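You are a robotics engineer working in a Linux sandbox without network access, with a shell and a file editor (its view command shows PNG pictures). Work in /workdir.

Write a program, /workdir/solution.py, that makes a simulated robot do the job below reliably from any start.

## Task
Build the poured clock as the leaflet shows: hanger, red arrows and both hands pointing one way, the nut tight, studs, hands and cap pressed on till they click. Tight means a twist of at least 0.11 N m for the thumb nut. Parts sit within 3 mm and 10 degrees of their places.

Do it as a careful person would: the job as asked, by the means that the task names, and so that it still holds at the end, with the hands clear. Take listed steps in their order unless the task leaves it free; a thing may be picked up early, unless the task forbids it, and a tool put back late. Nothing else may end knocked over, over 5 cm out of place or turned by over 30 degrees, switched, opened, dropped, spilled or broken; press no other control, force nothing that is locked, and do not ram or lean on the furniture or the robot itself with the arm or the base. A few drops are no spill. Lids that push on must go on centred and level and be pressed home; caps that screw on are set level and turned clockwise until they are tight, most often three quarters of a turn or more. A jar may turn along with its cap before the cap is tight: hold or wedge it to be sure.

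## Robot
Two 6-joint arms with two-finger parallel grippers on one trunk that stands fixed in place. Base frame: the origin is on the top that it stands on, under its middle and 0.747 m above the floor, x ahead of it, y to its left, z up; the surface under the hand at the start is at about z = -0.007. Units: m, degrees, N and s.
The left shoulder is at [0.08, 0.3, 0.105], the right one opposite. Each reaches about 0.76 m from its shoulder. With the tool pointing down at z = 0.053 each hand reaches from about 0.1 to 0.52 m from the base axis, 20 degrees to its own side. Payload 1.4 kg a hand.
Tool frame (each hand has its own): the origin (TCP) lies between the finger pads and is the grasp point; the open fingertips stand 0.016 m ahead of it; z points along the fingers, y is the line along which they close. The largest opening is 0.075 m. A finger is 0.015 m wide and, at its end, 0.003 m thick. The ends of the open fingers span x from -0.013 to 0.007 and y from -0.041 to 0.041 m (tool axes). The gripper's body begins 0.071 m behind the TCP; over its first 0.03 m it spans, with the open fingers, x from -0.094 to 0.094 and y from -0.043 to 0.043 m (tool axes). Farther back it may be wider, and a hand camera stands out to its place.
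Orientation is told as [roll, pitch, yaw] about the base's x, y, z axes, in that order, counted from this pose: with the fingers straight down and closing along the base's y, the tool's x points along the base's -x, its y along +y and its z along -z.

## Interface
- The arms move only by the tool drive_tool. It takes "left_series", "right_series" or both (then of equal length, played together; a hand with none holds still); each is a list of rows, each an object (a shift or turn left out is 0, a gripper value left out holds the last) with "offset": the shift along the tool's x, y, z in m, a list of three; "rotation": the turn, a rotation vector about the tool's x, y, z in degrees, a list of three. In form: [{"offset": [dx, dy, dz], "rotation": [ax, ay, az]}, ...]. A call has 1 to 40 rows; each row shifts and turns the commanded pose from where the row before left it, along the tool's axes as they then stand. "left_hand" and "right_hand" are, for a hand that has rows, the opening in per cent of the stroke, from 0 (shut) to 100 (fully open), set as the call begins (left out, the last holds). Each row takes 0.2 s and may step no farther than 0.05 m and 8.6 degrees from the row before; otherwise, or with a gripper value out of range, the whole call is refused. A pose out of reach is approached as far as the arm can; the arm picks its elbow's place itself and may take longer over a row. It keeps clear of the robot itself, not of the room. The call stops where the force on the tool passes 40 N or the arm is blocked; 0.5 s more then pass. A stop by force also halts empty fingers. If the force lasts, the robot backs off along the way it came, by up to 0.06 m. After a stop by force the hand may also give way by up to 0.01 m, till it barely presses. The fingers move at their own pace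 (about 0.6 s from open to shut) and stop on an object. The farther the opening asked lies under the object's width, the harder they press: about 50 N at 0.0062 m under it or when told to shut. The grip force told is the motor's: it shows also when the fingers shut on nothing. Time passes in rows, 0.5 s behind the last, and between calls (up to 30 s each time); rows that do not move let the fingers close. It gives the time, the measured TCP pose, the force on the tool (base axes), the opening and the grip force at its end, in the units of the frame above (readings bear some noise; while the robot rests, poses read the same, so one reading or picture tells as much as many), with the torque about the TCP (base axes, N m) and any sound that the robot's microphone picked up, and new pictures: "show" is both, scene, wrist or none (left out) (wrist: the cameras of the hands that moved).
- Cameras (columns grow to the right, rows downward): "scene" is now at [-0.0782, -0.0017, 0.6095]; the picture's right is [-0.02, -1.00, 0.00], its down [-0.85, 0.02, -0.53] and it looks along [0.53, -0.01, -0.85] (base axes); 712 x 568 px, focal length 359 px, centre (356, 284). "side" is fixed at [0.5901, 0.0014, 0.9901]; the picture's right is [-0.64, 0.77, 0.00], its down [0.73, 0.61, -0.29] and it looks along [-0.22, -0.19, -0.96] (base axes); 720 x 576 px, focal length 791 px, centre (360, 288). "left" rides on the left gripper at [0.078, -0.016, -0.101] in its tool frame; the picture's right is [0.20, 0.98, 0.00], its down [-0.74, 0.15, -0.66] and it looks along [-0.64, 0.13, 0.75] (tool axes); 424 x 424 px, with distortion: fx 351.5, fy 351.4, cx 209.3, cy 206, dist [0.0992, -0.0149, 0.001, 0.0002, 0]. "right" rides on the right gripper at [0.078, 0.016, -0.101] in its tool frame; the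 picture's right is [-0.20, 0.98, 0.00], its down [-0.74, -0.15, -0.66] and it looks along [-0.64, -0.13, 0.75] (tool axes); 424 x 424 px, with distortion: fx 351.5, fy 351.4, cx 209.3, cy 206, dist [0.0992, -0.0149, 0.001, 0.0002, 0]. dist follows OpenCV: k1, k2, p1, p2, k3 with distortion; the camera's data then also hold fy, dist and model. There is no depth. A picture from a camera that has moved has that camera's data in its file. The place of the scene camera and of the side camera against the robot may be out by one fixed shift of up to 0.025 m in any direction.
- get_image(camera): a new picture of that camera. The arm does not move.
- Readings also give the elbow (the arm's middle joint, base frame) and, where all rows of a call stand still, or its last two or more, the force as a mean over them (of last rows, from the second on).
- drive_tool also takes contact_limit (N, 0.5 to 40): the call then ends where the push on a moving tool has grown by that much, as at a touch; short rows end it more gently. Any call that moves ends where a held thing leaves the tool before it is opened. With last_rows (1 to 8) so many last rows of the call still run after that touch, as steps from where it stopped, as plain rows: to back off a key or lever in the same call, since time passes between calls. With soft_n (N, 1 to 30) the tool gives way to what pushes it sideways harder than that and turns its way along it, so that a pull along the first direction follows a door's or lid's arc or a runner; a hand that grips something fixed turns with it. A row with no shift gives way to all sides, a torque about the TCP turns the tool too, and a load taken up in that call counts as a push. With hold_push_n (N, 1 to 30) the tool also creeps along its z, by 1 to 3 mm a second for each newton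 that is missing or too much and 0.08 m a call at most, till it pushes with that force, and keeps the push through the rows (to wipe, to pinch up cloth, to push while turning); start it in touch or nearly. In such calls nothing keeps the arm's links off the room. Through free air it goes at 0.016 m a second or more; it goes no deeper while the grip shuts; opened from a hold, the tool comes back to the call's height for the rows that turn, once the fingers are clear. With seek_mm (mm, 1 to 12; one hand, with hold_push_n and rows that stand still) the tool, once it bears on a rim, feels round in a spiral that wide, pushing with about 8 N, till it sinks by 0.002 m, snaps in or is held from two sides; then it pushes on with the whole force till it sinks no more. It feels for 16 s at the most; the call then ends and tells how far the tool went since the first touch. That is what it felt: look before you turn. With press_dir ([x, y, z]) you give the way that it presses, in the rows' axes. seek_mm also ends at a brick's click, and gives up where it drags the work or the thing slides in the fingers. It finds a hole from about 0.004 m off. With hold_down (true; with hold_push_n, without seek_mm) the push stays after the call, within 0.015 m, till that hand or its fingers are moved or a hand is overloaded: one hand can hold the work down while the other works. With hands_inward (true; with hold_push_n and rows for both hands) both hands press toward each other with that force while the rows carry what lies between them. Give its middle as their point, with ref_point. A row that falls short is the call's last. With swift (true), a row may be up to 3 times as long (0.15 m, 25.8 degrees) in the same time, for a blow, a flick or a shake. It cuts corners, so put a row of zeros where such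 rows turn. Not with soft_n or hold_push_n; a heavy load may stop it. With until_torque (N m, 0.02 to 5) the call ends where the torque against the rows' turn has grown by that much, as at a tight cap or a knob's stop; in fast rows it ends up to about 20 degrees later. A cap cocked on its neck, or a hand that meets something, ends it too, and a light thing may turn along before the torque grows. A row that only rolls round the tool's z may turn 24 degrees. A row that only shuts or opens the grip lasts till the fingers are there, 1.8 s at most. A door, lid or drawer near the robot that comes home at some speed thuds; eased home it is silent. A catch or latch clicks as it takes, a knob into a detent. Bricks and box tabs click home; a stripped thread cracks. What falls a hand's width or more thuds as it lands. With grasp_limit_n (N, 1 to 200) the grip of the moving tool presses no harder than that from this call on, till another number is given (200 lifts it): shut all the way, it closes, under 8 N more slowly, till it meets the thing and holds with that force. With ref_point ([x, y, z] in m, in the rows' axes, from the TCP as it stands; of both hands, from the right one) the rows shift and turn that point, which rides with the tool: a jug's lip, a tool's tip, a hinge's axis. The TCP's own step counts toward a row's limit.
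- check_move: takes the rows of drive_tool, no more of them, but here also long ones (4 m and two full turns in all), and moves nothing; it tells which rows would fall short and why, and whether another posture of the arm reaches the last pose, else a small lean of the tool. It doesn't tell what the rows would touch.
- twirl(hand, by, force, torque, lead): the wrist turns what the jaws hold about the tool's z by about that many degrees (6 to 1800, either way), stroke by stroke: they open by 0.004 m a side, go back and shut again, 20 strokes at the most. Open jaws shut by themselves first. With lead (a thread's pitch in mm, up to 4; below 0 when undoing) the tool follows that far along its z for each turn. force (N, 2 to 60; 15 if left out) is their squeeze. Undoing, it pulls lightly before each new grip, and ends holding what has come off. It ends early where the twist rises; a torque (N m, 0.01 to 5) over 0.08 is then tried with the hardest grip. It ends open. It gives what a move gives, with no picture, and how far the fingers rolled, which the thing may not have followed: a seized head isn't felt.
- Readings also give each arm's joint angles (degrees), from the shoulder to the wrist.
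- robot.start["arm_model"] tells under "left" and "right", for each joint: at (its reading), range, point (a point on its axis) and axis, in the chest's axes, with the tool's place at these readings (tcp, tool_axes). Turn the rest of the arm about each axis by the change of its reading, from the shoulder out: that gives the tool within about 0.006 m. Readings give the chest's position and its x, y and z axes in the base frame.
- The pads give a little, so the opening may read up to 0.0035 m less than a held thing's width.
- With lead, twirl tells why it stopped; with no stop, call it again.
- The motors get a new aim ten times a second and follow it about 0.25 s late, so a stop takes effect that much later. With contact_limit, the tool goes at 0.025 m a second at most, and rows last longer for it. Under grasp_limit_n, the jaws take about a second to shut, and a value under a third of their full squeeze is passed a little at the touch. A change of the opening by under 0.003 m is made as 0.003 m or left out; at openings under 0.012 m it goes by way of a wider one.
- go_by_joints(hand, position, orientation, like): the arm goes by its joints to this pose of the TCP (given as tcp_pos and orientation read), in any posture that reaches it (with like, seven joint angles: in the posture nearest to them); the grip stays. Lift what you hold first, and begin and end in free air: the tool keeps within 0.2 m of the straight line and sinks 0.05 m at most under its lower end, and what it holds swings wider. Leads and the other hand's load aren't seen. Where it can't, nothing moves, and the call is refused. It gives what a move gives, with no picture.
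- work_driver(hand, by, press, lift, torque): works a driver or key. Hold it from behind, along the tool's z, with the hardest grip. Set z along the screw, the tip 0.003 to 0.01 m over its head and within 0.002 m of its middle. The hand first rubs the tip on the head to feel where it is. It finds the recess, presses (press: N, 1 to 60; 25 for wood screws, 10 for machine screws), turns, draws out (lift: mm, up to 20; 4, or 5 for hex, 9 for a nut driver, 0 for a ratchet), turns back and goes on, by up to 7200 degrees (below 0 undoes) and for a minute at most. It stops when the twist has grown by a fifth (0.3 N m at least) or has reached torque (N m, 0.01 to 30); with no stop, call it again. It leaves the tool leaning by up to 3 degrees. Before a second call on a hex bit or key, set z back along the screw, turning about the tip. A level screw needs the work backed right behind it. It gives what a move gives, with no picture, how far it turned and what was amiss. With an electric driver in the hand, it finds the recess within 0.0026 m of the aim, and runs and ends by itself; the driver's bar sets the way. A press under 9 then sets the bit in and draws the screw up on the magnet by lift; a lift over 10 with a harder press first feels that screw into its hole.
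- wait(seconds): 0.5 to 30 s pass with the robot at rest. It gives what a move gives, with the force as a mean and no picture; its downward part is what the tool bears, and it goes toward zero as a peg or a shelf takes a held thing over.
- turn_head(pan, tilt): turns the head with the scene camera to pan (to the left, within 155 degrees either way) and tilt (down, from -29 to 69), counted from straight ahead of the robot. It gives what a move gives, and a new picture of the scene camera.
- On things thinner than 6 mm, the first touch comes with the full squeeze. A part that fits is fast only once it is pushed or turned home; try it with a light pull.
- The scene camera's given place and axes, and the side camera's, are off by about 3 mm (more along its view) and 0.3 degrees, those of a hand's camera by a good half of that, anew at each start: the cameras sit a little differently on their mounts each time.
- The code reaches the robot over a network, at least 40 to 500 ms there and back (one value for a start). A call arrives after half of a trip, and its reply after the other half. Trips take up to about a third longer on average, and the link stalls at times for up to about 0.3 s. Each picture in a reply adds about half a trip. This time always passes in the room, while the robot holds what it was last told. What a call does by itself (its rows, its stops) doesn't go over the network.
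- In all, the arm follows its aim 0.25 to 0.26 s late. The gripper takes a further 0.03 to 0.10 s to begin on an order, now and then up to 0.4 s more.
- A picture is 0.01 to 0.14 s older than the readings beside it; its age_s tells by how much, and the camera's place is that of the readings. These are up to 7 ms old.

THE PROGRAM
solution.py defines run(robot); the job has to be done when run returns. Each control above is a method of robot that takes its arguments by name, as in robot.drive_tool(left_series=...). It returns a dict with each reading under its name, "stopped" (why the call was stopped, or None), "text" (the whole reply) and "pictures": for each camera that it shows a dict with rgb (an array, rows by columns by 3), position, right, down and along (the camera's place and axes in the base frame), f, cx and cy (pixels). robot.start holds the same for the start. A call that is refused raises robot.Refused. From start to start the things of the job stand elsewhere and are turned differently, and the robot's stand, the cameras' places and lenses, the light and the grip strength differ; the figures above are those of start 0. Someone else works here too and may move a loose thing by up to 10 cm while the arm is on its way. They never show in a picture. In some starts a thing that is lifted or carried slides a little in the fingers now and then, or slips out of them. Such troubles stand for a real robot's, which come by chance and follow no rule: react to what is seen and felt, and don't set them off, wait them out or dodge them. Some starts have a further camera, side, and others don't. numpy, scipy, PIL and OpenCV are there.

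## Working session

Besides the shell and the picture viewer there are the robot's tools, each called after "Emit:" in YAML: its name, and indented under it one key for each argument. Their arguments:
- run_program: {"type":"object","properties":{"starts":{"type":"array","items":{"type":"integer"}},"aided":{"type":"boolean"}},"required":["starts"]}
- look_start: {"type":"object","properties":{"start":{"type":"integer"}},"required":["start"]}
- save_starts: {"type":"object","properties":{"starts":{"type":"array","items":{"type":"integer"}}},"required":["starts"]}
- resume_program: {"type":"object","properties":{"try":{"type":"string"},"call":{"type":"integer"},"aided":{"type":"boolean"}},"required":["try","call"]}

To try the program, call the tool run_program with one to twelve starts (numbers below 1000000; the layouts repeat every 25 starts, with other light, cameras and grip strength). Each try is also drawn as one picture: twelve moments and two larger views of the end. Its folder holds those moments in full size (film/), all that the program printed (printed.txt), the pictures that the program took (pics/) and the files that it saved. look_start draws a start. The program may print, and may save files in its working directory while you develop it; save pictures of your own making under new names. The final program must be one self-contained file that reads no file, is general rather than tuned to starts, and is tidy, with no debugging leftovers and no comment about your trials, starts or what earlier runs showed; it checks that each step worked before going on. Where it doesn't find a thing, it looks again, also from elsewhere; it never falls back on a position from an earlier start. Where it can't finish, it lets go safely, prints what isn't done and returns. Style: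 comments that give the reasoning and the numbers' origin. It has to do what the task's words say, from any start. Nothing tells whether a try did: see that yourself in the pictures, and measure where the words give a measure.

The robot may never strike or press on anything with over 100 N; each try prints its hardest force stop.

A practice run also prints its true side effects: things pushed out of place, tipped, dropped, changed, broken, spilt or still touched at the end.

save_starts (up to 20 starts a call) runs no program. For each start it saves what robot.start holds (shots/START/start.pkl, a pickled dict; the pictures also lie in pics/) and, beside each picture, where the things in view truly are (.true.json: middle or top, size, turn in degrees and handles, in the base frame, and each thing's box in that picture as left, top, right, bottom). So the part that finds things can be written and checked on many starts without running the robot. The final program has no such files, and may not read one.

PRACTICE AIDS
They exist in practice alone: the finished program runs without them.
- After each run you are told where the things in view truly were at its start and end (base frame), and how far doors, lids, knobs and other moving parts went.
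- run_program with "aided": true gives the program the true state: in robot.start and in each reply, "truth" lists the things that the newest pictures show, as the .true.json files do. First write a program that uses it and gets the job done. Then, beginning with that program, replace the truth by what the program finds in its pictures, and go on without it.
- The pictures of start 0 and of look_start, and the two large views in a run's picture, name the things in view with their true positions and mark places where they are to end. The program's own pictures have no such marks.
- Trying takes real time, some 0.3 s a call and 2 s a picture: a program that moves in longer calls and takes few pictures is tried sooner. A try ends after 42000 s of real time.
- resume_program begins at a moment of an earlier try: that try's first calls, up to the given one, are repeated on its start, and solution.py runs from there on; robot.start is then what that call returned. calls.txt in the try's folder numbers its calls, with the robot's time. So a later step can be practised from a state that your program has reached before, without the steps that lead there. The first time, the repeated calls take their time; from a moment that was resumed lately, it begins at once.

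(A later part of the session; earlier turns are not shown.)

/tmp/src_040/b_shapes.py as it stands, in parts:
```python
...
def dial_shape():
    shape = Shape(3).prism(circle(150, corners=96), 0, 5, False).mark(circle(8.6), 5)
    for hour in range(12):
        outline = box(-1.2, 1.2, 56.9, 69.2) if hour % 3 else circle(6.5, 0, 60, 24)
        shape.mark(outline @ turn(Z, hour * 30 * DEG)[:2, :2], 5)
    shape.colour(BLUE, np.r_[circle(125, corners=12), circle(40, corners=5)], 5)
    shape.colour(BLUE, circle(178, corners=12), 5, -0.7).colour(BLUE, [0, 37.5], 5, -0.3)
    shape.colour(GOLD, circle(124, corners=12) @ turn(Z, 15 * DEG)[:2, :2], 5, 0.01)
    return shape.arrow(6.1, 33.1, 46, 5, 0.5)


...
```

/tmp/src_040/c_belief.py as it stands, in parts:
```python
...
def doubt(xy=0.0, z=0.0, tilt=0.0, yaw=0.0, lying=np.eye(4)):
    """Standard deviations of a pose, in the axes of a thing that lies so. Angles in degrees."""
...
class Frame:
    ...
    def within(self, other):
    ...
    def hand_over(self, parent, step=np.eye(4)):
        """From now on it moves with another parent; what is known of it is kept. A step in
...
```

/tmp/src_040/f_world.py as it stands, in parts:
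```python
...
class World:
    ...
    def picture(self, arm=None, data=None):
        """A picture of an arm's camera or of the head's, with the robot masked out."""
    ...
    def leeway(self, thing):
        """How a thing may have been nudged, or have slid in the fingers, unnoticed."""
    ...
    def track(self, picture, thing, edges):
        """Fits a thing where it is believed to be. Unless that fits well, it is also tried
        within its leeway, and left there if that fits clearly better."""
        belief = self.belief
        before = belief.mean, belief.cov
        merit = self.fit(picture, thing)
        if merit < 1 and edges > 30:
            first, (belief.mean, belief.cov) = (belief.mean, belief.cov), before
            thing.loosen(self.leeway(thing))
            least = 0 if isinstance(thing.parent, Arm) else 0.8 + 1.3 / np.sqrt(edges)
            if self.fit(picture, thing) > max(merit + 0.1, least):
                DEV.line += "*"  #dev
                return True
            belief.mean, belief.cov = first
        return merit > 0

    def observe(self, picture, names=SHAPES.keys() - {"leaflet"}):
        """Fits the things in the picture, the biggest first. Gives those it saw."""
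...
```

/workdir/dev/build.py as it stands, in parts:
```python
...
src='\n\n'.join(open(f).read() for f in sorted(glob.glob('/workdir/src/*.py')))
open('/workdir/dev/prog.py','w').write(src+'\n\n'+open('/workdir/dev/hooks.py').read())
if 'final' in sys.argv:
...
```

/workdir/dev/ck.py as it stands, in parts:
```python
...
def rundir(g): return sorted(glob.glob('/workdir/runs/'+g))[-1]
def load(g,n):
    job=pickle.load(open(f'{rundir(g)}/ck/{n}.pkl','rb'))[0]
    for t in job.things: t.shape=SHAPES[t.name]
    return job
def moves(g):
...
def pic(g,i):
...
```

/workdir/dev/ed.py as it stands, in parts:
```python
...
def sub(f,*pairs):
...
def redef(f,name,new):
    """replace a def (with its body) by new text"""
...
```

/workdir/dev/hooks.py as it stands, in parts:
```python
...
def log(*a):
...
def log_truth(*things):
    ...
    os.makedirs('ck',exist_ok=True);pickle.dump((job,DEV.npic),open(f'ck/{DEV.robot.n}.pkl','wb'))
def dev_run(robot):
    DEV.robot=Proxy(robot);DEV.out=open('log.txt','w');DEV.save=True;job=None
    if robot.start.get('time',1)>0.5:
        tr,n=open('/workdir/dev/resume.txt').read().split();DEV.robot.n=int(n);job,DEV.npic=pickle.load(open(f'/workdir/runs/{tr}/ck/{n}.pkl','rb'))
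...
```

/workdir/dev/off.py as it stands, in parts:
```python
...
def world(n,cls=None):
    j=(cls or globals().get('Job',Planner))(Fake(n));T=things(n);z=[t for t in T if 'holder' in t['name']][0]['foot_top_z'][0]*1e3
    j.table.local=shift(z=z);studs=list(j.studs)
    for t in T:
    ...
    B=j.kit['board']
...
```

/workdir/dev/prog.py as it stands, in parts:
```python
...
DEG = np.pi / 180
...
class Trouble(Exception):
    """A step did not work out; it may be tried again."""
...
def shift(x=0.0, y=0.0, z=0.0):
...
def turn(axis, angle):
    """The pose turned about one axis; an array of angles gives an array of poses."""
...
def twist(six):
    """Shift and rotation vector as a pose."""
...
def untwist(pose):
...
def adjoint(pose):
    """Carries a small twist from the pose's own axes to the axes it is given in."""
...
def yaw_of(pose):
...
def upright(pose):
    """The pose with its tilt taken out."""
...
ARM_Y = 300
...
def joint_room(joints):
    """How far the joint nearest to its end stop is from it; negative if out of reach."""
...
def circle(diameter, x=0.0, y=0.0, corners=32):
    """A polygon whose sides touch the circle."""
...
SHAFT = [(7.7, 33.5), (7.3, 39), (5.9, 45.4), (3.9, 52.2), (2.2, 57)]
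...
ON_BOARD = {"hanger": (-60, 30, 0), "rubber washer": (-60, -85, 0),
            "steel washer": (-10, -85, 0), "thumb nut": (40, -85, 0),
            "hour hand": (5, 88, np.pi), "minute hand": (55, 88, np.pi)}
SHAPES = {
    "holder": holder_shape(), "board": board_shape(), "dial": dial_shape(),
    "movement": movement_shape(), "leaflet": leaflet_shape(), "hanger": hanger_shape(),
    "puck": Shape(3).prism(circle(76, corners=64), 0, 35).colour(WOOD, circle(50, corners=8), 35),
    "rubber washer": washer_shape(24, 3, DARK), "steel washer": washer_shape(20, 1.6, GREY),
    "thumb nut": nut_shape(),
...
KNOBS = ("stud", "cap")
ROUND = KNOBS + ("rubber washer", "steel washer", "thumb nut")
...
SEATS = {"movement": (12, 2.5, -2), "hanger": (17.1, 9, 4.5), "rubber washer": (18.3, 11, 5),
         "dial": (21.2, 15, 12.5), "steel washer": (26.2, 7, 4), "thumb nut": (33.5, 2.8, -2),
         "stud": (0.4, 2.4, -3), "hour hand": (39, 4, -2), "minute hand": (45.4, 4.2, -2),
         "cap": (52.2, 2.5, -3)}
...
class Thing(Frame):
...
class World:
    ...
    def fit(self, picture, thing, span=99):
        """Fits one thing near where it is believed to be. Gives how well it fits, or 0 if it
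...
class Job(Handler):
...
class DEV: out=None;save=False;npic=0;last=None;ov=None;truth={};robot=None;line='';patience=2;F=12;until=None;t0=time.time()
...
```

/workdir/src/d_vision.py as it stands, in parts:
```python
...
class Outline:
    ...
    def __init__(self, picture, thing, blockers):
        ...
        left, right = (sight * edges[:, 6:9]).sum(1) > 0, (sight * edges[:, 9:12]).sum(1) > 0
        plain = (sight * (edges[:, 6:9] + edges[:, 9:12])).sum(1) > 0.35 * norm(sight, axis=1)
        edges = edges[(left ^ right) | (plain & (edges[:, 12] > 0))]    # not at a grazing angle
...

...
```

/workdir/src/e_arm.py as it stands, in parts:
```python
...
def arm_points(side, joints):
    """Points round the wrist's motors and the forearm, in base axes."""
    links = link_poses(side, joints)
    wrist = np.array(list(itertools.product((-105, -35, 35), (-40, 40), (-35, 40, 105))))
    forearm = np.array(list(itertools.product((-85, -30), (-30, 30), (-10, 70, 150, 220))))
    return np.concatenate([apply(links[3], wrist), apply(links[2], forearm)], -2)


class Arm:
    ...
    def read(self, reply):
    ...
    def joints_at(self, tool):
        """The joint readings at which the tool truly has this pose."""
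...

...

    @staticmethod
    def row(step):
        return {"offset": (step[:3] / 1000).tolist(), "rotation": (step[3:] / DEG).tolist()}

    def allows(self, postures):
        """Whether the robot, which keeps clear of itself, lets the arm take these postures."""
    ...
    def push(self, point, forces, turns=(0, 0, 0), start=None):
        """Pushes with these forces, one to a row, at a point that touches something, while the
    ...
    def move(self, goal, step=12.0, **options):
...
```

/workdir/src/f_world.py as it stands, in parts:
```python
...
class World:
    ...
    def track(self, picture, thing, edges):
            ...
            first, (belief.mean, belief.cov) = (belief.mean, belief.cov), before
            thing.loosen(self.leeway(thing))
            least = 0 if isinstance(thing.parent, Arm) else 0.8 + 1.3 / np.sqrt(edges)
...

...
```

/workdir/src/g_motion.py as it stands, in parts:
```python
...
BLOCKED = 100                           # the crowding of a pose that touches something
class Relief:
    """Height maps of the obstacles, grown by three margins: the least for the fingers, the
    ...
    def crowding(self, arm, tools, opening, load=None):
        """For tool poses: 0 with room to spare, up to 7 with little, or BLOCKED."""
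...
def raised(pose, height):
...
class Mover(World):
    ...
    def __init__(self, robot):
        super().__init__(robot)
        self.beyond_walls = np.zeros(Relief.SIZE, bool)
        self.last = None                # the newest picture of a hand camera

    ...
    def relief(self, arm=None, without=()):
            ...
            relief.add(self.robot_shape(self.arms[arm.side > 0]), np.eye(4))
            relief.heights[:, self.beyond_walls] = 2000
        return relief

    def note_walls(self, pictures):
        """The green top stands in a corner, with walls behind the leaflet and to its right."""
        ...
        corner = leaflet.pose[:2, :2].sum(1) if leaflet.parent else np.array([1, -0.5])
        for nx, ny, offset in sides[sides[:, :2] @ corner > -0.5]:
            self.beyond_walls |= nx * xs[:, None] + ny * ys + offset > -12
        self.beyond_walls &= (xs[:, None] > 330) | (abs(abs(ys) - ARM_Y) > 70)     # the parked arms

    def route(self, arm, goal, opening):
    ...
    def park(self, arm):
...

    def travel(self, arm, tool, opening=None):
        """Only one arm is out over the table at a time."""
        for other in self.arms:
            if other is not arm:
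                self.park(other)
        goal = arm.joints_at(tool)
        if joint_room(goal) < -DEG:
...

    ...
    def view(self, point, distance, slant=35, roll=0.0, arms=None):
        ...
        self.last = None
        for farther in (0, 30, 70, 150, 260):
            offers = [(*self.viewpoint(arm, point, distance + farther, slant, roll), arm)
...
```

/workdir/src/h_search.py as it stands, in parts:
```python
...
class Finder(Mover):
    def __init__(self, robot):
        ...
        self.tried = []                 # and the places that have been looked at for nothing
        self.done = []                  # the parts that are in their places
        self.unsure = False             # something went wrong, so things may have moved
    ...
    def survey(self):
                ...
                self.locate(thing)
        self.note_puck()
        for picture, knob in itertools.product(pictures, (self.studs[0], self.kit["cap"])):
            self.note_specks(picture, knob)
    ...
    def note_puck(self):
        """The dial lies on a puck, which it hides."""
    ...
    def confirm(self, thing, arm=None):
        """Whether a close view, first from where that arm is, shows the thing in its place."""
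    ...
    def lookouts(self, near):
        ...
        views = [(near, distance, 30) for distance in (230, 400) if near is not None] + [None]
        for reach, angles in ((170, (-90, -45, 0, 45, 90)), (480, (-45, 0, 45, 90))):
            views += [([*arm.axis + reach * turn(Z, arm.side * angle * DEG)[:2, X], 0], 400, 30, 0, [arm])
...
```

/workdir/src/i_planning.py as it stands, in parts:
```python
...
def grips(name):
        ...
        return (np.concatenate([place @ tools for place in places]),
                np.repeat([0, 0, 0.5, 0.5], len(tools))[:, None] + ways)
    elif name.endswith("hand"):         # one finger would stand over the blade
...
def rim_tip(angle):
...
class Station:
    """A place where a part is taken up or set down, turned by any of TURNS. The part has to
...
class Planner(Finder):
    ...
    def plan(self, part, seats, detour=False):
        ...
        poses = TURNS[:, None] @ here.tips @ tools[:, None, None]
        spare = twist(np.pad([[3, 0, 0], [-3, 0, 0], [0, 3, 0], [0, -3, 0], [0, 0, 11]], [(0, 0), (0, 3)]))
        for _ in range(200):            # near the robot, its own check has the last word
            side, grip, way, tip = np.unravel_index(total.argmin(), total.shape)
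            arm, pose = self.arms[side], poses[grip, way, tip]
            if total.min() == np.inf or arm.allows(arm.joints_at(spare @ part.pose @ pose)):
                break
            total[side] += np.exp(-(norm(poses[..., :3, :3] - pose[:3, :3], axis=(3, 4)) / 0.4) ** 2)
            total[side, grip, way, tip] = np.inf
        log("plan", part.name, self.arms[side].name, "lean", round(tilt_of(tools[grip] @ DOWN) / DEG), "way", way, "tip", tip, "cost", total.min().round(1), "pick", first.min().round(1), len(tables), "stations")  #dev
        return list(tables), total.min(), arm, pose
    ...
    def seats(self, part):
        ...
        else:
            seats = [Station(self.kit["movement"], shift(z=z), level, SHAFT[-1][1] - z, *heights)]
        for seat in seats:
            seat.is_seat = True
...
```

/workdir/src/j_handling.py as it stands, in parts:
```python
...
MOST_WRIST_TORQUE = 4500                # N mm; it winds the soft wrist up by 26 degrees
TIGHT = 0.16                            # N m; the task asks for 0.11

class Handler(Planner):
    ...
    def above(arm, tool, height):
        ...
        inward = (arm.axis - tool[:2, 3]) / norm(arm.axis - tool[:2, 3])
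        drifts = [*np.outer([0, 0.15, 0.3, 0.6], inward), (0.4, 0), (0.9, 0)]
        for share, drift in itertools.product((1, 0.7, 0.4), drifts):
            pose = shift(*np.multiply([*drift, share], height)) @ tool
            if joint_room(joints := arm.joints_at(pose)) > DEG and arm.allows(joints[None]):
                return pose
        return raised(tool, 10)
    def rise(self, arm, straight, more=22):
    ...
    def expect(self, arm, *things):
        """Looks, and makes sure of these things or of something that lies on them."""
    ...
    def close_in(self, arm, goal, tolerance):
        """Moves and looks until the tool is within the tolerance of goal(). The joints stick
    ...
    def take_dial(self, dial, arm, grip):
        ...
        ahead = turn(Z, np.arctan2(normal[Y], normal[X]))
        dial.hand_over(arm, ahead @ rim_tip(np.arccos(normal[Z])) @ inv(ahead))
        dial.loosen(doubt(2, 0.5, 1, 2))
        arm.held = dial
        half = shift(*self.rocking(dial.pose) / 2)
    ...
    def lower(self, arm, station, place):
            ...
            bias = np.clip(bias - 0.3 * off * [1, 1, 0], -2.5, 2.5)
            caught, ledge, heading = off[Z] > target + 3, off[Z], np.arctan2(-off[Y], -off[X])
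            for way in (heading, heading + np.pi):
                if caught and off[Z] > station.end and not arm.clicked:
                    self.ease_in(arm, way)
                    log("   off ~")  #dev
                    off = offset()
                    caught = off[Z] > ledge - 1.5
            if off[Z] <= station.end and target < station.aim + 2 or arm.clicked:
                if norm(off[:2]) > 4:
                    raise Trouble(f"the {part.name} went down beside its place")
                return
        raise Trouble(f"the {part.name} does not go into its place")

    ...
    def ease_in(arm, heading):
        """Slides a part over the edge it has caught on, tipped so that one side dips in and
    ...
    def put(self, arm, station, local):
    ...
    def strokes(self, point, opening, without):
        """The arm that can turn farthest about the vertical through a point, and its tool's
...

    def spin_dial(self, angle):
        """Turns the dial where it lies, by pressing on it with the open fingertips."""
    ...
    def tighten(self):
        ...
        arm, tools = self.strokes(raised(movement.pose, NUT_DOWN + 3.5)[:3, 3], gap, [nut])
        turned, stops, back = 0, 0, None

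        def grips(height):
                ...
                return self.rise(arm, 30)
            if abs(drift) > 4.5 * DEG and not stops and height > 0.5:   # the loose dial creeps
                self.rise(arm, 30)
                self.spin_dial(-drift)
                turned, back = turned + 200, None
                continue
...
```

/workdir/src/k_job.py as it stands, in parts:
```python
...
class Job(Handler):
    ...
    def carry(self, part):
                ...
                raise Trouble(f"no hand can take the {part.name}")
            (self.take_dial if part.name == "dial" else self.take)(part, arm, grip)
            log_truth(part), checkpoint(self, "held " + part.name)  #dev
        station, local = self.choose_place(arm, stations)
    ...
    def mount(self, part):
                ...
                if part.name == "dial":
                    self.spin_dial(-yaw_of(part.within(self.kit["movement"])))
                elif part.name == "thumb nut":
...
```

```bash
cd /workdir/dev; cat > e.py <<'E'
from ed import *
redef('c_belief.py','loosen','''
    def loosen(self, sigmas, axes=None):
        """Adds doubt along its own axes, or along those of another pose."""
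        modes = adjoint(np.eye(4) if axes is None else inv(self.pose) @ axes) * sigmas
        self.belief.cov = self.belief.cov.copy()
        self.belief.cov[np.ix_(self.index, self.index)] += modes @ modes.T
''')
sub('d_vision.py','> 0.35 * norm(sight','> 0.7 * norm(sight')
redef('f_world.py','leeway','''
    def give_leeway(self, thing):
        """Allows for a thing having been nudged, or having slid in the fingers, unnoticed."""
        yaw = 0 if thing.name in ROUND else 6
        if isinstance(thing.parent, Arm):       # it pivots between the pads, and slides up or down
            thing.loosen([0.5, 0.2, 0.5, 2 * DEG, 6 * DEG, 2 * DEG], thing.parent.pose @ shift(z=12))
            thing.loosen(doubt(0, 2 * (thing.name != "dial"), 0, yaw * thing.name.endswith("hand")),
                         upright(thing.pose))
        elif thing.parent is self.table or thing.name in KNOBS and thing.parent.name == "board":
            thing.loosen(doubt(3, 0, 0, yaw / 2, thing.local))
        else:
            thing.loosen(doubt(0.4, 0, 0, yaw))
''')
sub('f_world.py','thing.loosen(self.leeway(thing))','self.give_leeway(thing)')
sub('e_arm.py','''    forearm = np.array(list(itertools.product((-85, -30), (-30, 30), (-10, 70, 150, 220))))
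''','''    forearm = np.array([*itertools.product((-85, -30), (-30, 30), (-10, 70, 150, 220)),
                        *itertools.product((-30, 30), (-36, 36), (-30, 30))])
''',"Points round the wrist's motors and the forearm,","Points round the wrist's motors, the forearm and the elbow,")
sub('g_motion.py','''        self.beyond_walls = np.zeros(Relief.SIZE, bool)
        self.last''','''        self.walls = Relief(-np.inf)
        self.last''','''            relief.heights[:, self.beyond_walls] = 2000
''','''            np.maximum(relief.heights, self.walls.heights, out=relief.heights)
''','''        self.beyond_walls = np.zeros(Relief.SIZE, bool)
''','','''        for nx, ny, offset in sides[sides[:, :2] @ corner > -0.5]:
            self.beyond_walls |= nx * xs[:, None] + ny * ys + offset > -12
        self.beyond_walls &= (xs[:, None] > 330) | (abs(abs(ys) - ARM_Y) > 70)     # the parked arms
''','''        room = np.full(Relief.SIZE, np.inf)
        for nx, ny, offset in sides[sides[:, :2] @ corner > -0.5]:
            room = np.minimum(room, -nx * xs[:, None] - ny * ys - offset)
        room[(abs(xs[:, None] - 110) < 220) & (abs(abs(ys) - ARM_Y) < 70)] = 99     # the parked arms
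        self.walls.heights = np.float32([np.where(room < margin, 2000, -np.inf) for margin in (12, 15, 35)])
''','''for farther in (0, 30, 70, 150, 260):''','''for farther in (0, 30, 70, 150, 260) if distance < 350 else (0, -50, -100, -160):''',
'''    def travel(self, arm, tool, opening=None):
        """Only one arm is out over the table at a time."""
        for other in self.arms:
            if other is not arm:
                self.park(other)
''','''    def make_way_for(self, arm):
        """Only one arm is out over the table at a time."""
        self.park(self.arms[arm.side > 0])

    def travel(self, arm, tool, opening=None):
        self.make_way_for(arm)
''')
sub('h_search.py','''        self.note_puck()
        for picture, knob''','''        self.note_walls(pictures)       # again, as the head camera's shift is known by now
        self.note_puck()
        for picture, knob''','((170, (-90','((150, (-90')
sub('i_planning.py','np.repeat([0, 0, 0.5, 0.5]','np.repeat([0, 0, 1.5, 1.5]','''        spare = twist(np.pad([[3, 0, 0], [-3, 0, 0], [0, 3, 0], [0, -3, 0], [0, 0, 11]], [(0, 0), (0, 3)]))
        for _ in range(200):            # near the robot, its own check has the last word
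            side, grip, way, tip = np.unravel_index(total.argmin(), total.shape)
            arm, pose = self.arms[side], poses[grip, way, tip]
            if total.min() == np.inf or arm.allows(arm.joints_at(spare @ part.pose @ pose)):
                break
            total[side] += np.exp(-(norm(poses[..., :3, :3] - pose[:3, :3], axis=(3, 4)) / 0.4) ** 2)
            total[side, grip, way, tip] = np.inf
''','''
        def likeness(pose):
            return np.exp(-(norm(poses[..., :3, :3] - pose[:3, :3], axis=(3, 4)) / 0.4) ** 2)

        for arm, tool in self.failed:
            total[self.arms.index(arm)] += 1.5 * likeness(inv(part.pose) @ tool)
        for tries in range(200):        # near the robot, its own check has the last word
            side, grip, way, tip = np.unravel_index(total.argmin(), total.shape)
            arm, pose = self.arms[side], poses[grip, way, tip]
            if total.min() == np.inf or isinstance(part.parent, Arm):
                break
            self.make_way_for(arm)
            around = [shift(*step) for step in circle(12 if tries < 20 else 4, corners=4)] + [shift(z=11)]
            if arm.allows(arm.joints_at(around @ part.pose @ pose)):
                break
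            total[side] += likeness(pose)
            total[side, grip, way, tip] = np.inf
''','''            seats = [Station(self.kit["movement"], shift(z=z), level, SHAFT[-1][1] - z, *heights)]
''','''            # Screwing the nut down drags these two clockwise by a few degrees.
            ahead = turn(Z, {"hanger": 2, "dial": 3}.get(part.name, 0) * DEG)
            seats = [Station(self.kit["movement"], shift(z=z) @ ahead, level, SHAFT[-1][1] - z, *heights)]
''')
sub('h_search.py','''        self.done = []  ''','''        self.failed = []                # arms and tool poses with which taking the part went wrong
        self.done = []  ''')
sub('k_job.py','''            (self.take_dial if part.name == "dial" else self.take)(part, arm, grip)
''','''            self.failed.append((arm, part.pose @ grip))
            (self.take_dial if part.name == "dial" else self.take)(part, arm, grip)
            self.failed.clear()
''','''self.spin_dial(-yaw_of(part.within(self.kit["movement"])))''','''self.align_dial(-2 * DEG)''')
sub('j_handling.py','''    @staticmethod
    def above(arm, tool, height):''','''    def above(self, arm, tool, height):''','''(0.4, 0), (0.9, 0)]''','''(0.4, 0), (0.9, 0), -0.9 * inward]''','''            if joint_room(joints := arm.joints_at(pose)) > DEG and arm.allows(joints[None]):
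''','''            joints = arm.joints_at(pose)
            if (joint_room(joints) > DEG and self.walls.crowding(arm, pose[None], 0) < BLOCKED
                    and arm.allows(joints[None])):
''','''        dial.hand_over(arm, ahead @ rim_tip(np.arccos(normal[Z])) @ inv(ahead))
        dial.loosen(doubt(2, 0.5, 1, 2))
''','''        dial.put(arm, inv(grip) @ ahead @ rim_tip(np.arccos(normal[Z])) @ inv(ahead), doubt(3, 0.7, 1, 2.5))
''','''            caught, ledge, heading = off[Z] > target + 3, off[Z], np.arctan2(-off[Y], -off[X])
            for way in (heading, heading + np.pi):
                if caught and off[Z] > station.end and not arm.clicked:
                    self.ease_in(arm, way)
                    log("   off ~")  #dev
                    off = offset()
                    caught = off[Z] > ledge - 1.5
            if off[Z] <= station.end and target < station.aim + 2 or arm.clicked:
                if norm(off[:2]) > 4:
                    raise Trouble(f"the {part.name} went down beside its place")
                return
''','''            caught, ledge = off[Z] > target + 3, off[Z]
            # If it looks centred, the error lies along the line of sight.
            sight = (part.pose - arm.camera.pose)[:3, 3]
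            ways = [sight, -sight] if norm(off[:2]) < 0.8 else [-off, off] if norm(off[:2]) < 2 else [-off]
            for way in ways:
                if caught and off[Z] > station.end and not arm.clicked:
                    self.ease_in(arm, np.arctan2(way[Y], way[X]))
                    log("   off ~")  #dev
                    off = offset()
                    caught = off[Z] > ledge - 1.5
            if off[Z] <= station.end and target < station.aim + 2 or arm.clicked:
                if norm(off[:2]) > (4 if part.name in KNOBS + ("movement",) else 8):
                    raise Trouble(f"the {part.name} went down beside its place")
                return
            # A picture tells little of a small part's distance; the edge that it rests on does.
            miss = min(np.subtract(LEDGES.get(part.name, [99]), off[Z]), key=abs)
            if caught and station.is_seat and abs(miss) < 2.8:
                part.hand_over(arm, inv(part.pose) @ shift(*miss * sight[Z] * sight / (sight @ sight)) @ part.pose)
                log("   off ledge", round(miss, 1))  #dev
''','''TIGHT = 0.16 ''','''# The heights over their seats at which the small parts can catch.
LEDGES = {name: [top - SEATS[name][0] for _, top in SHAFT] for name in ON_BOARD} | {"stud": [4.4]}
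TIGHT = 0.16 ''','''            if abs(drift) > 4.5 * DEG and not stops and height > 0.5:   # the loose dial creeps
                self.rise(arm, 30)
                self.spin_dial(-drift)
''','''            if drift < limit and not stops and height > 0.5:    # the loose dial creeps along
                self.rise(arm, 30)
                limit = min(limit, self.align_dial(-2 * DEG) - DEG)
''','''        turned, stops, back = 0, 0, None
''','''        turned, stops, back, limit = 0, 0, None, -4.5 * DEG
''')
redef('j_handling.py','spin_dial','''
    def align_dial(self, least):
        """Turns the loose dial on the shaft with the open fingertips, unless its arrow is
        between that angle and 6 degrees counter-clockwise of the movement's. Gives the angle."""
        dial, movement = self.kit["dial"], self.kit["movement"]
        for attempt in range(4):
            angle = yaw_of(dial.within(movement))
            log("   spin", round(angle / DEG, 1)), log_truth(dial)  #dev
            if least < angle < 6 * DEG:
                break
            arm, tools = self.strokes(raised(dial.pose, 5)[:3, 3], 72, [dial])
            span = 8 * DEG * (len(tools) - 2)
            # The fingers slip a little, so each try goes farther.
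            swing = np.clip(2 * DEG - angle - np.sign(angle) * (1 + 2 * attempt) * DEG, -span, span)
            first = turn(Z, -swing / 2) @ tools[len(tools) // 2]

            def tool(height=5):
                return shift(*raised(dial.pose, 5 + height)[:3, 3]) @ first

            self.travel(arm, self.above(arm, tool(0), 45), 72)
            self.expect(arm, dial)
            self.close_in(arm, tool, (1.5, 1.5, 2.5))
            arm.move(tool(-3), 3)
            top, force = raised(dial.pose, 5)[:3, 3], [0, 0, -7]
            arm.push(top, np.outer([0.5, 1, 1], force))         # now both fingers bear
            angles = np.r_[np.linspace(0, swing, 3 + int(abs(swing) / (6 * DEG))), [swing] * 3]
            shares = [1] * (len(angles) - 2) + [0.5, 0]
            arm.push(top, np.outer(shares, force), np.outer(angles, [0, 0, 1]))
            dial.hand_over(dial.parent, turn(Z, 0.7 * swing))
            dial.loosen(doubt(yaw=5))
            self.rise(arm, 30)
            if not self.confirm(dial):
                raise Trouble("the dial's arrow is not seen")
        if abs(angle := yaw_of(dial.within(movement))) > 7 * DEG:
            raise Trouble("the dial does not follow the fingers")
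        return angle
''')
sub('/workdir/dev/hooks.py','''        for t in job.things: t.shape=SHAPES[t.name]
''','''        upgrade(job)
''','def dev_run(robot):','''def upgrade(job):
    for t in job.things: t.shape=SHAPES[t.name]
    job.__dict__.setdefault('failed',[])
    if not hasattr(job,'walls'): job.walls=Relief(-np.inf);job.walls.heights[:,job.beyond_walls]=2000
    return job
Relief.__getstate__=lambda s:np.packbits(s.heights>1000)
Relief.__setstate__=lambda s,b:setattr(s,'heights',np.float32(np.where(np.unpackbits(b).reshape(3,*Relief.SIZE),2000,-np.inf)))
def dev_run(robot):''')
E
PYTHONPATH=. python e.py; sed -i 's/^    for t in job.things: t.shape=SHAPES\[t.name\]$/    upgrade(job)/' ck.py; python build.py run; OMP_NUM_THREADS=1 python t_dial.py "[1,13]"; cat > t1.py <<'E'
from ck import *
for g,i in (('041_start13',66),('041_start13',69),('041_start19',256),('041_start19',258),('041_start19',68),('041_start1',96),('041_start1',57)):
    job,arm,data=pic(g,i);h=arm.held;L0=h and h.within(arm);job.observe(job.picture(arm,data));log(*([L0[:3,3],h.within(arm)[:3,3],untwist(h.within(arm)@inv(L0))[3:]/DEG] if h else []))
E
OMP_NUM_THREADS=1 python t1.py; df -h /workdir | tail -1; du -sh ../runs
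```

```text
1
   p1:  dial!(123 0.57 0.4 m1.0) dial!(122 0.61 0.5 m1.5) puck!(23 0.35 0.5 m3.6)

   p2:  dial!(120 0.61 0.5 m0.8) dial!(119 0.61 0.4 m0.8) puck!(26 0.50 0.5 m1.7)

   p3:  dial(146 0.90 0.9 m0.7) minu!(117 0.45 0.5 m0.6) minu(112 0.97 0.6 m0.7)* hour(81 0.90 0.1 m0.7) hour(81 0.94 0.1 m0.3) stud(45 0.98 0.7 m0.4) stud(40 0.97 0.7 m0.4) thum(34 0.97 0.9 m0.3) stud(20 0.95 0.5 m0.2) hold!(17 0.35 0.5 m0.5) move!(17 0.71 0.5 m0.3)
[ 6.57 -0.03 17.55] [ 6.99 -0.01 17.07] [-0.93  2.87 -2.39]
   p4:  dial(137 0.95 0.8 m1.3) minu(115 0.82 0.7 m1.0) minu(119 0.89 0.7 m0.2) hour(100 0.91 0.0 m1.1) hour(97 0.92 0.0 m0.5) stud(47 0.96 0.7 m0.6) thum(43 0.84 0.9 m0.4) stud(37 0.97 0.7 m0.4) move!(16 0.69 0.5 m0.0) stud(25 1.00 0.6 m0.3)
[ 7.1  -0.03 16.82] [ 6.95 -0.09 17.06] [ 0.31 -0.08 -0.01]
   p5:  hold(228 0.96 0.8 m1.1) hang!(127 0.23 0.5 m2.3) hang(127 0.70 0.5 m5.4) move!(80 0.46 0.9 m1.5) move(85 0.79 0.9 m2.6)* rubb!(68 0.56 0.3 m0.2) rubb(66 0.91 0.3 m3.8)* dial(53 0.92 0.8 m0.4)
[ 3.97 -0.19 11.75] [ 3.26 -0.01 11.38] [ -3.7  -18.41   0.99]
   p6:  dial(68 0.63 0.0 m0.5) dial(69 0.74 0.1 m2.2)* puck!(56 0.73 0.1 m2.3) puck!(56 0.77 0.1 m2.0)
[27.43 -2.93 66.6 ] [19.26 -4.19 69.96] [ 0.49 -7.93 -1.15]
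   p7:  hold(199 0.94 0.9 m1.7) move!(104 0.40 0.9 m1.9) move!(104 0.52 0.8 m0.9) hang(114 0.77 -0.3 m1.6) hang(115 0.83 -0.3 m1.2) dial(33 0.94 0.8 m1.0)
[33.19 -1.02 -4.89] [33.19 -1.05 -4.96] [-0.03  0.13 -0.05]
/dev/vda        252G   57G   25G  70% /
55G	../runsTraceback (most recent call last):
  File "/workdir/dev/prog.py", line 981, in drive
    reply = self.robot.drive_tool(**{self.name + "_series": rows}, **options)
            ^^^^^^^^^^^^^^^^^^^^^
AttributeError: 'Fake' object has no attribute 'drive_tool'

The above exception was the direct cause of the following exception:

Traceback (most recent call last):
  File "/workdir/dev/t_dial.py", line 8, in <module>
    st,c,a,g=j.plan(p,j.seats(p))
             ~~~~~~^^^^^^^^^^^^^^
  File "/workdir/dev/prog.py", line 1849, in plan
    self.make_way_for(arm)
    ~~~~~~~~~~~~~~~~~^^^^^
  File "/workdir/dev/prog.py", line 1378, in make_way_for
    self.park(self.arms[arm.side > 0])
    ~~~~~~~~~^^^^^^^^^^^^^^^^^^^^^^^^^
  File "/workdir/dev/prog.py", line 1374, in park
    arm.drive(self.route(arm, PARKED, arm.opening)[0])
    ~~~~~~~~~^^^^^^^^^^^^^^^^^^^^^^^^^^^^^^^^^^^^^^^^^
  File "/workdir/dev/prog.py", line 984, in drive
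    raise Trouble(f"the robot refused a move: {refusal}") from refusal
prog.Trouble: the robot refused a move: 'Fake' object has no attribute 'drive_tool'
```

```bash
cd /workdir; ls -la runs/041_start19/ov/100.pkl runs/041_start19/ck/750.pkl; for r in runs/0[0-3]*; do rm -f $r/ov/*.pkl $r/ck/*.pkl; done; du -sh runs; cd dev; cat >> hooks.py <<'E'
Job.__getstate__=lambda s:{**s.__dict__,'last':None}
Thing.__getstate__=lambda s:{**s.__dict__,'shape':None}
E
python build.py run; cat > t1.py <<'E'
from ck import *
for f in glob.glob('/workdir/runs/04*/ov/*.pkl')+glob.glob('/workdir/runs/04*/ck/*.pkl'):
    o=pickle.load(open(f,'rb'));upgrade(o[0]);o[0].__dict__.pop('beyond_walls',None);pickle.dump(o,open(f,'wb'))
E
python t1.py; du -sh ../runs; sed -i 's/^    j.table.local=shift(z=z);/    j.make_way_for=lambda a:0;j.table.local=shift(z=z);/' off.py;  OMP_NUM_THREADS=1 python t_dial.py "[1,13]"
```

```text
-rw-r--r-- 1 agent agent 26568897 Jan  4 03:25 runs/041_start19/ck/750.pkl
-rw-r--r-- 1 agent agent 29572811 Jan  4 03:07 runs/041_start19/ov/100.pkl
22G	runs
3.6G	../runs
1
plan dial right lean 90 way 19 tip 3 cost 21.4 pick 1.8 2 stations
  turned 20
plan dial right lean 90 way 17 tip 3 cost 13.6 pick 1.8 2 stations
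  turned 40
plan dial right lean 90 way 13 tip 2 cost 4.6 pick 1.8 1 stations
13
plan dial left lean 90 way 15 tip 7 cost 9.1 pick 1.8 1 stations
```

```bash
cd /workdir/dev; cat > t1.py <<'E'
from ck import *
import re
DEV.out=None
sharp=copy.deepcopy(SHAPES['dial']);e=sharp.edges;e[(e[:,2]==5)&(norm(e[:,:2],axis=1)>74),12]=1
rows=[]
for g in ('041_start13','041_start1','041_start22','040_start6','040_start12','041_start19'):
    I=[int(m) for m in re.findall(r'p(\d+):.* dial',open(rundir(g)+'/log.txt').read())]
    for i in I[:70:2]:
        job,arm,data=pic(g,i);d=job.kit['dial']
        if not d.parent: continue
        P=job.picture(arm,data);m,c=job.belief.mean,job.belief.cov;r=[]
        for s in (SHAPES['dial'],sharp):
            d.shape=s;job.belief.mean,job.belief.cov=m,c;DEV.line='';job.fit(P,d);x=re.search(r'\((\d+) (\S+)',DEV.line);r+=[float(x[1]),float(x[2])] if x else [0,0]
        eye=P.camera.within(d)[:3,3]
        if r[0]>60: rows.append([bool(arm),np.arcsin(eye[2]/norm(eye))/DEG,*r]);print(g,i,r) if g=='041_start13' and i>65 else 0
R=np.array(rows)
for a,lo,hi in ((1,-20,8),(1,8,20),(1,20,30),(1,30,45),(1,45,90),(0,0,90)):
    S=R[(R[:,0]==a)&(R[:,1]>=lo)&(R[:,1]<hi)];print(a,lo,hi,len(S),S[:,2:].mean(0),np.percentile(S[:,[3,5]],15,axis=0))
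E
OMP_NUM_THREADS=1 python t1.py; python ov.py 041_start13 "[69]" 1 0.9 90,0,330,230
```

```text
041_start13 66 [123.0, 0.57, 157.0, 0.68]
041_start13 68 [323.0, 0.95, 340.0, 0.95]
041_start13 70 [154.0, 0.9, 190.0, 0.93]
041_start13 72 [126.0, 0.67, 152.0, 0.67]
1 -20 8 23 [71.22  0.92 85.43  0.93] [0.88 0.91]
1 8 20 11 [113.64   0.88 147.18   0.9 ] [0.76 0.78]
1 20 30 15 [118.6    0.89 151.07   0.91] [0.89 0.92]
1 30 45 11 [248.18   0.88 288.64   0.89] [0.83 0.88]
1 45 90 58 [246.33   0.91 253.05   0.91] [0.87 0.86]
0 0 90 32 [129.84   0.78 145.19   0.75] [0.73 0.69]
```

View /workdir/v/a.png

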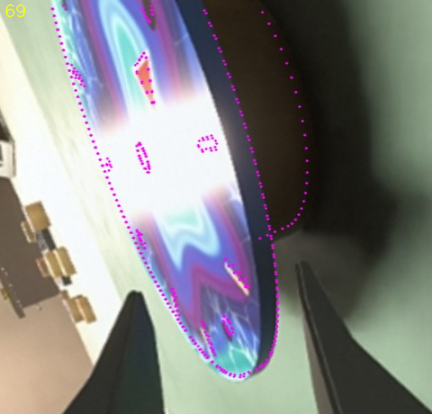

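```bash
cd /workdir/dev; cat > e.py <<'E'
from ed import *
sub('b_shapes.py','circle(150, corners=96), 0, 5, False)','circle(150, corners=96), 0, 5)')
sub('f_world.py','''        if merit < 1 and edges > 30:
''','''        edge_on = thing.name == "dial" and thing.parent is picture.camera.parent
        if merit < 1 and edges > 30 and not edge_on:
''')
E
PYTHONPATH=. python e.py; python build.py run; echo "041_start19 750" > resume.txt
```

```text
(no output)
```

Emit:
resume_program:
  try: "041_start19"
  call: 750
  aided: true

```text
start 19: the program crashed; ended at 1099 s after 0 calls; force stops 0; side effects: none; picture: runs/042_start19/film.png
truly, at the start (base frame, m): clock holder middle [0.317, 0.087, 0.014], turned 91.0 degrees; clock movement middle [0.119, 0.063, 0.026], turned 37.0 degrees; steel hanger middle [0.365, -0.125, 0.016], turned -80.0 degrees; rubber washer middle [0.228, -0.148, 0.017], turned -170.0 degrees; poured dial middle [0.28, 0.299, 0.035], turned -110.0 degrees; steel washer middle [0.236, -0.197, 0.016], turned -170.0 degrees; thumb nut middle [0.245, -0.246, 0.019], turned -170.0 degrees; hour stud middle [0.318, -0.171, 0.012], turned 156.0 degrees; hour stud middle [0.165, -0.02, 0.004], turned 99.0 degrees; hour stud middle [0.173, -0.119, 0.004], turned 9.0 degrees; hour stud middle [0.48, -0.233, 0.004], turned -128.0 degrees; hour hand middle [0.393, -0.186, 0.018], turned 100.0 degrees; minute hand middle [0.388, -0.237, 0.018], turned 100.0 degrees; red cap middle [0.119, 0.356, 0.003], turned 112.0 degrees; wooden puck middle [0.28, 0.299, 0.015], turned -150.0 degrees; parts board middle [0.322, -0.193, 0.01], turned -80.0 degrees
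truly, at the end (base frame, m): clock holder middle [0.317, 0.087, 0.014], turned 91.0 degrees; clock movement middle [0.33, 0.087, 0.038], turned 91.0 degrees; steel hanger middle [0.306, 0.086, 0.027], turned 90.0 degrees; rubber washer middle [0.33, 0.086, 0.029], turned -79.0 degrees; poured dial middle [0.33, 0.086, 0.033], turned 91.0 degrees; steel washer middle [0.33, 0.087, 0.036], turned -141.0 degrees; thumb nut middle [0.33, 0.087, 0.041], turned -118.0 degrees; hour stud middle [0.33, 0.026, 0.037], turned -173.0 degrees; hour stud middle [0.27, 0.085, 0.038], turned 130.0 degrees; hour stud middle [0.329, 0.146, 0.037], turned 51.0 degrees; hour stud middle [0.39, 0.087, 0.037], turned -88.0 degrees; hour hand middle [0.314, 0.086, 0.051], turned 94.0 degrees; minute hand middle [0.3, 0.084, 0.058], turned 94.0 degrees; red cap middle [0.119, 0.356, 0.003], turned 112.0 degrees; leaflet middle [0.549, 0.111, 0.13], turned -84.0 degrees; wooden puck middle [0.282, 0.297, 0.015], turned -150.0 degrees
Traceback (most recent call last):
  File "solution.py", line 3, in run
    s=u.spec_from_file_location('prog','/workdir/dev/live.py');m=u.module_from_spec(s);sys.modules['prog']=m;s.loader.exec_module(m);m.dev_run(robot)
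                                                                                                                                     ~~~~~~~~~^^^^^^^
  File "/workdir/dev/live.py", line 2435, in dev_run
    tr,n=open('/workdir/dev/resume.txt').read().split();DEV.robot.n=int(n);job,DEV.npic=pickle.load(open(f'/workdir/runs/{tr}/ck/{n}.pkl','rb'))
                                                                                        ~~~~~~~~~~~^^^^^^^^^^^^^^^^^^^^^^^^^^^^^^^^^^^^^^^^^^^^^
ModuleNotFoundError: No module named 'ck'
```

Emit:
run_program:
  starts: [1,22,13,18]
  aided: true

```text
start 1: the program ran to its end; ended at 1627 s after 1151 calls; force stops 0; side effects: none; picture: runs/043_start1/film.png
truly, at the start (base frame, m): clock holder middle [0.33, 0.126, 0.01], turned -28.0 degrees; clock movement middle [0.136, 0.09, 0.022], turned 42.0 degrees; steel hanger middle [0.27, -0.088, 0.013], turned -80.0 degrees; rubber washer middle [0.133, -0.111, 0.013], turned -170.0 degrees; poured dial middle [0.252, 0.389, 0.031], turned -116.0 degrees; steel washer middle [0.142, -0.161, 0.013], turned -170.0 degrees; thumb nut middle [0.15, -0.21, 0.016], turned -170.0 degrees; hour stud middle [0.448, -0.043, 0.001], turned 27.0 degrees; hour stud middle [0.345, -0.11, 0.0], turned -81.0 degrees; hour stud middle [0.153, 0.012, 0.001], turned -6.0 degrees; hour stud middle [0.233, -0.287, 0.001], turned -136.0 degrees; hour hand middle [0.299, -0.149, 0.015], turned 100.0 degrees; minute hand middle [0.293, -0.201, 0.015], turned 100.0 degrees; red cap middle [0.135, 0.195, 0.0], turned 170.0 degrees; leaflet middle [0.568, 0.141, 0.127], turned -84.0 degrees; parts board middle [0.227, -0.156, 0.006], turned -80.0 degrees
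truly, at the end (base frame, m): clock holder middle [0.33, 0.126, 0.01], turned -28.0 degrees; clock movement middle [0.325, 0.114, 0.034], turned -28.0 degrees; steel hanger middle [0.337, 0.136, 0.023], turned -27.0 degrees; rubber washer middle [0.325, 0.114, 0.026], turned -107.0 degrees; poured dial middle [0.325, 0.114, 0.029], turned -26.0 degrees; steel washer middle [0.325, 0.114, 0.033], turned -136.0 degrees; thumb nut middle [0.325, 0.114, 0.038], turned -109.0 degrees; hour stud middle [0.379, 0.088, 0.034], turned 49.0 degrees; hour stud middle [0.284, -0.003, 0.0], turned -146.0 degrees; hour stud middle [0.271, 0.14, 0.034], turned 30.0 degrees; hour stud middle [0.299, 0.06, 0.034], turned -62.0 degrees; hour hand middle [0.299, -0.149, 0.015], turned 100.0 degrees; minute hand middle [0.293, -0.201, 0.015], turned 100.0 degrees; red cap middle [0.135, 0.195, 0.0], turned 170.0 degrees; wooden puck middle [0.252, 0.389, 0.011], turned -156.0 degrees; parts board middle [0.227, -0.156, 0.006], turned -80.0 degrees
the stud does not go into its place
the stud does not go into its place
the stud does not go into its place
Stopping: the stud could not be put in its place.
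Not done: stud, hour hand, minute hand, cap

start 22: the program ran to its end; ended at 1035 s after 688 calls; force stops 0; side effects: none; picture: runs/043_start22/film.png
truly, at the start (base frame, m): clock holder middle [0.422, -0.221, 0.011], turned -53.0 degrees; clock movement middle [0.252, -0.262, 0.023], turned 32.0 degrees; steel hanger middle [0.454, -0.423, 0.014], turned -28.0 degrees; rubber washer middle [0.389, -0.546, 0.014], turned -118.0 degrees; poured dial middle [0.209, -0.079, 0.032], turned -71.0 degrees; steel washer middle [0.434, -0.57, 0.014], turned -118.0 degrees; thumb nut middle [0.478, -0.593, 0.017], turned -118.0 degrees; hour stud middle [0.322, -0.347, 0.002], turned 0.0 degrees; hour stud middle [0.571, -0.541, 0.002], turned 49.0 degrees; hour stud middle [0.638, -0.579, 0.002], turned 174.0 degrees; hour stud middle [0.36, -0.484, 0.002], turned -15.0 degrees; hour hand middle [0.52, -0.438, 0.016], turned 152.0 degrees; minute hand middle [0.558, -0.474, 0.016], turned 152.0 degrees; red cap middle [0.249, -0.145, 0.001], turned -142.0 degrees; parts board middle [0.482, -0.499, 0.007], turned -28.0 degrees
truly, at the end (base frame, m): clock holder middle [0.422, -0.221, 0.011], turned -53.0 degrees; clock movement middle [0.412, -0.229, 0.035], turned -53.0 degrees; steel hanger middle [0.43, -0.214, 0.024], turned -50.0 degrees; rubber washer middle [0.412, -0.229, 0.027], turned -71.0 degrees; poured dial middle [0.412, -0.229, 0.031], turned -52.0 degrees; steel washer middle [0.412, -0.229, 0.034], turned -76.0 degrees; thumb nut middle [0.412, -0.229, 0.039], turned -80.0 degrees; hour stud middle [0.364, -0.266, 0.035], turned 19.0 degrees; hour stud middle [0.571, -0.541, 0.002], turned 49.0 degrees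; hour stud middle [0.638, -0.579, 0.002], turned 174.0 degrees; hour stud middle [0.36, -0.484, 0.002], turned -15.0 degrees; hour hand middle [0.52, -0.438, 0.016], turned 152.0 degrees; minute hand middle [0.558, -0.474, 0.016], turned 152.0 degrees; red cap middle [0.249, -0.145, 0.001], turned -142.0 degrees
the right hand does not get to where it is sent
the right hand does not get to where it is sent
the right hand does not get to where it is sent
Stopping: the stud could not be put in its place.
Not done: stud, stud, stud, hour hand, minute hand, cap

start 13: the program ran to its end; ended at 1053 s after 723 calls; force stops 0; side effects: none; picture: runs/043_start13/film.png
truly, at the start (base frame, m): clock holder middle [0.319, 0.038, 0.007], turned 77.0 degrees; clock movement middle [0.104, 0.01, 0.019], turned -120.0 degrees; steel hanger middle [0.389, -0.141, 0.009], turned -93.0 degrees; rubber washer middle [0.251, -0.134, 0.01], turned 177.0 degrees; poured dial middle [0.41, 0.252, 0.028], turned -163.0 degrees; steel washer middle [0.248, -0.184, 0.009], turned 177.0 degrees; thumb nut middle [0.245, -0.234, 0.012], turned 177.0 degrees; hour stud middle [0.501, -0.193, -0.003], turned 177.0 degrees; hour stud middle [0.194, 0.061, -0.003], turned 85.0 degrees; hour stud middle [0.503, -0.223, -0.003], turned 162.0 degrees; hour stud middle [0.268, -0.269, 0.005], turned 167.0 degrees; hour hand middle [0.404, -0.207, 0.012], turned 87.0 degrees; minute hand middle [0.387, -0.257, 0.012], turned 87.0 degrees; red cap middle [0.293, 0.203, -0.004], turned -129.0 degrees; wooden puck middle [0.41, 0.252, 0.008], turned 157.0 degrees; parts board middle [0.332, -0.198, 0.003], turned -93.0 degrees
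truly, at the end (base frame, m): clock holder middle [0.319, 0.038, 0.007], turned 77.0 degrees; steel hanger middle [0.307, 0.042, 0.02], turned 74.0 degrees; rubber washer middle [0.33, 0.035, 0.022], turned -174.0 degrees; poured dial middle [0.33, 0.035, 0.026], turned 79.0 degrees; steel washer middle [0.33, 0.035, 0.029], turned -152.0 degrees; thumb nut middle [0.33, 0.035, 0.034], turned -165.0 degrees; hour stud middle [0.341, 0.094, 0.031], turned -145.0 degrees; hour stud middle [0.271, 0.047, 0.031], turned 95.0 degrees; hour stud middle [0.388, 0.023, 0.031], turned -170.0 degrees; hour stud middle [0.318, -0.024, 0.031], turned -154.0 degrees; hour hand middle [0.314, 0.04, 0.044], turned 75.0 degrees; minute hand middle [0.301, 0.043, 0.051], turned 75.0 degrees; red cap middle [0.33, 0.035, 0.06], turned -154.0 degrees; wooden puck middle [0.408, 0.253, 0.008], turned 157.0 degrees; parts board middle [0.332, -0.198, 0.003], turned -93.0 degrees
The clock is built.

start 18: the program ran to its end; ended at 1081 s after 796 calls; force stops 0; side effects: none; picture: runs/043_start18/film.png
truly, at the start (base frame, m): clock holder middle [0.444, 0.102, 0.007], turned 10.0 degrees; clock movement middle [0.164, 0.283, 0.019], turned -80.0 degrees; steel hanger middle [0.451, -0.132, 0.009], turned -106.0 degrees; rubber washer middle [0.318, -0.093, 0.01], turned 164.0 degrees; poured dial middle [0.391, 0.348, 0.028], turned -146.0 degrees; steel washer middle [0.304, -0.141, 0.009], turned 164.0 degrees; thumb nut middle [0.29, -0.189, 0.012], turned 164.0 degrees; hour stud middle [0.188, 0.141, -0.003], turned 160.0 degrees; hour stud middle [0.174, 0.021, -0.003], turned 164.0 degrees; hour stud middle [0.335, 0.043, -0.003],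 turned 47.0 degrees; hour stud middle [0.281, 0.045, -0.003], turned 83.0 degrees; hour hand middle [0.45, -0.199, 0.012], turned 74.0 degrees; minute hand middle [0.423, -0.243, 0.012], turned 74.0 degrees; red cap middle [0.313, 0.091, -0.004], turned -152.0 degrees; wooden puck middle [0.391, 0.348, 0.008], turned 174.0 degrees; parts board middle [0.383, -0.174, 0.003], turned -106.0 degrees
truly, at the end (base frame, m): clock holder middle [0.444, 0.102, 0.007], turned 10.0 degrees; clock movement middle [0.446, 0.091, 0.031], turned 10.0 degrees; steel hanger middle [0.442, 0.114, 0.02], turned 9.0 degrees; rubber washer middle [0.446, 0.091, 0.022], turned -176.0 degrees; poured dial middle [0.446, 0.091, 0.026], turned 8.0 degrees; steel washer middle [0.446, 0.091, 0.029], turned -175.0 degrees; thumb nut middle [0.446, 0.091, 0.034], turned -168.0 degrees; hour stud middle [0.454, 0.031, 0.031], turned 167.0 degrees; hour stud middle [0.438, 0.15, 0.031], turned -149.0 degrees; hour stud middle [0.505, 0.099, 0.031], turned 63.0 degrees; hour stud middle [0.386, 0.083, 0.031], turned 98.0 degrees; hour hand middle [0.444, 0.107, 0.044], turned 6.0 degrees; minute hand middle [0.442, 0.121, 0.051], turned 7.0 degrees; red cap middle [0.446, 0.091, 0.06], turned 105.0 degrees; wooden puck middle [0.391, 0.348, 0.008], turned 174.0 degrees; parts board middle [0.383, -0.174, 0.003], turned -106.0 degrees
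The clock is built.
```

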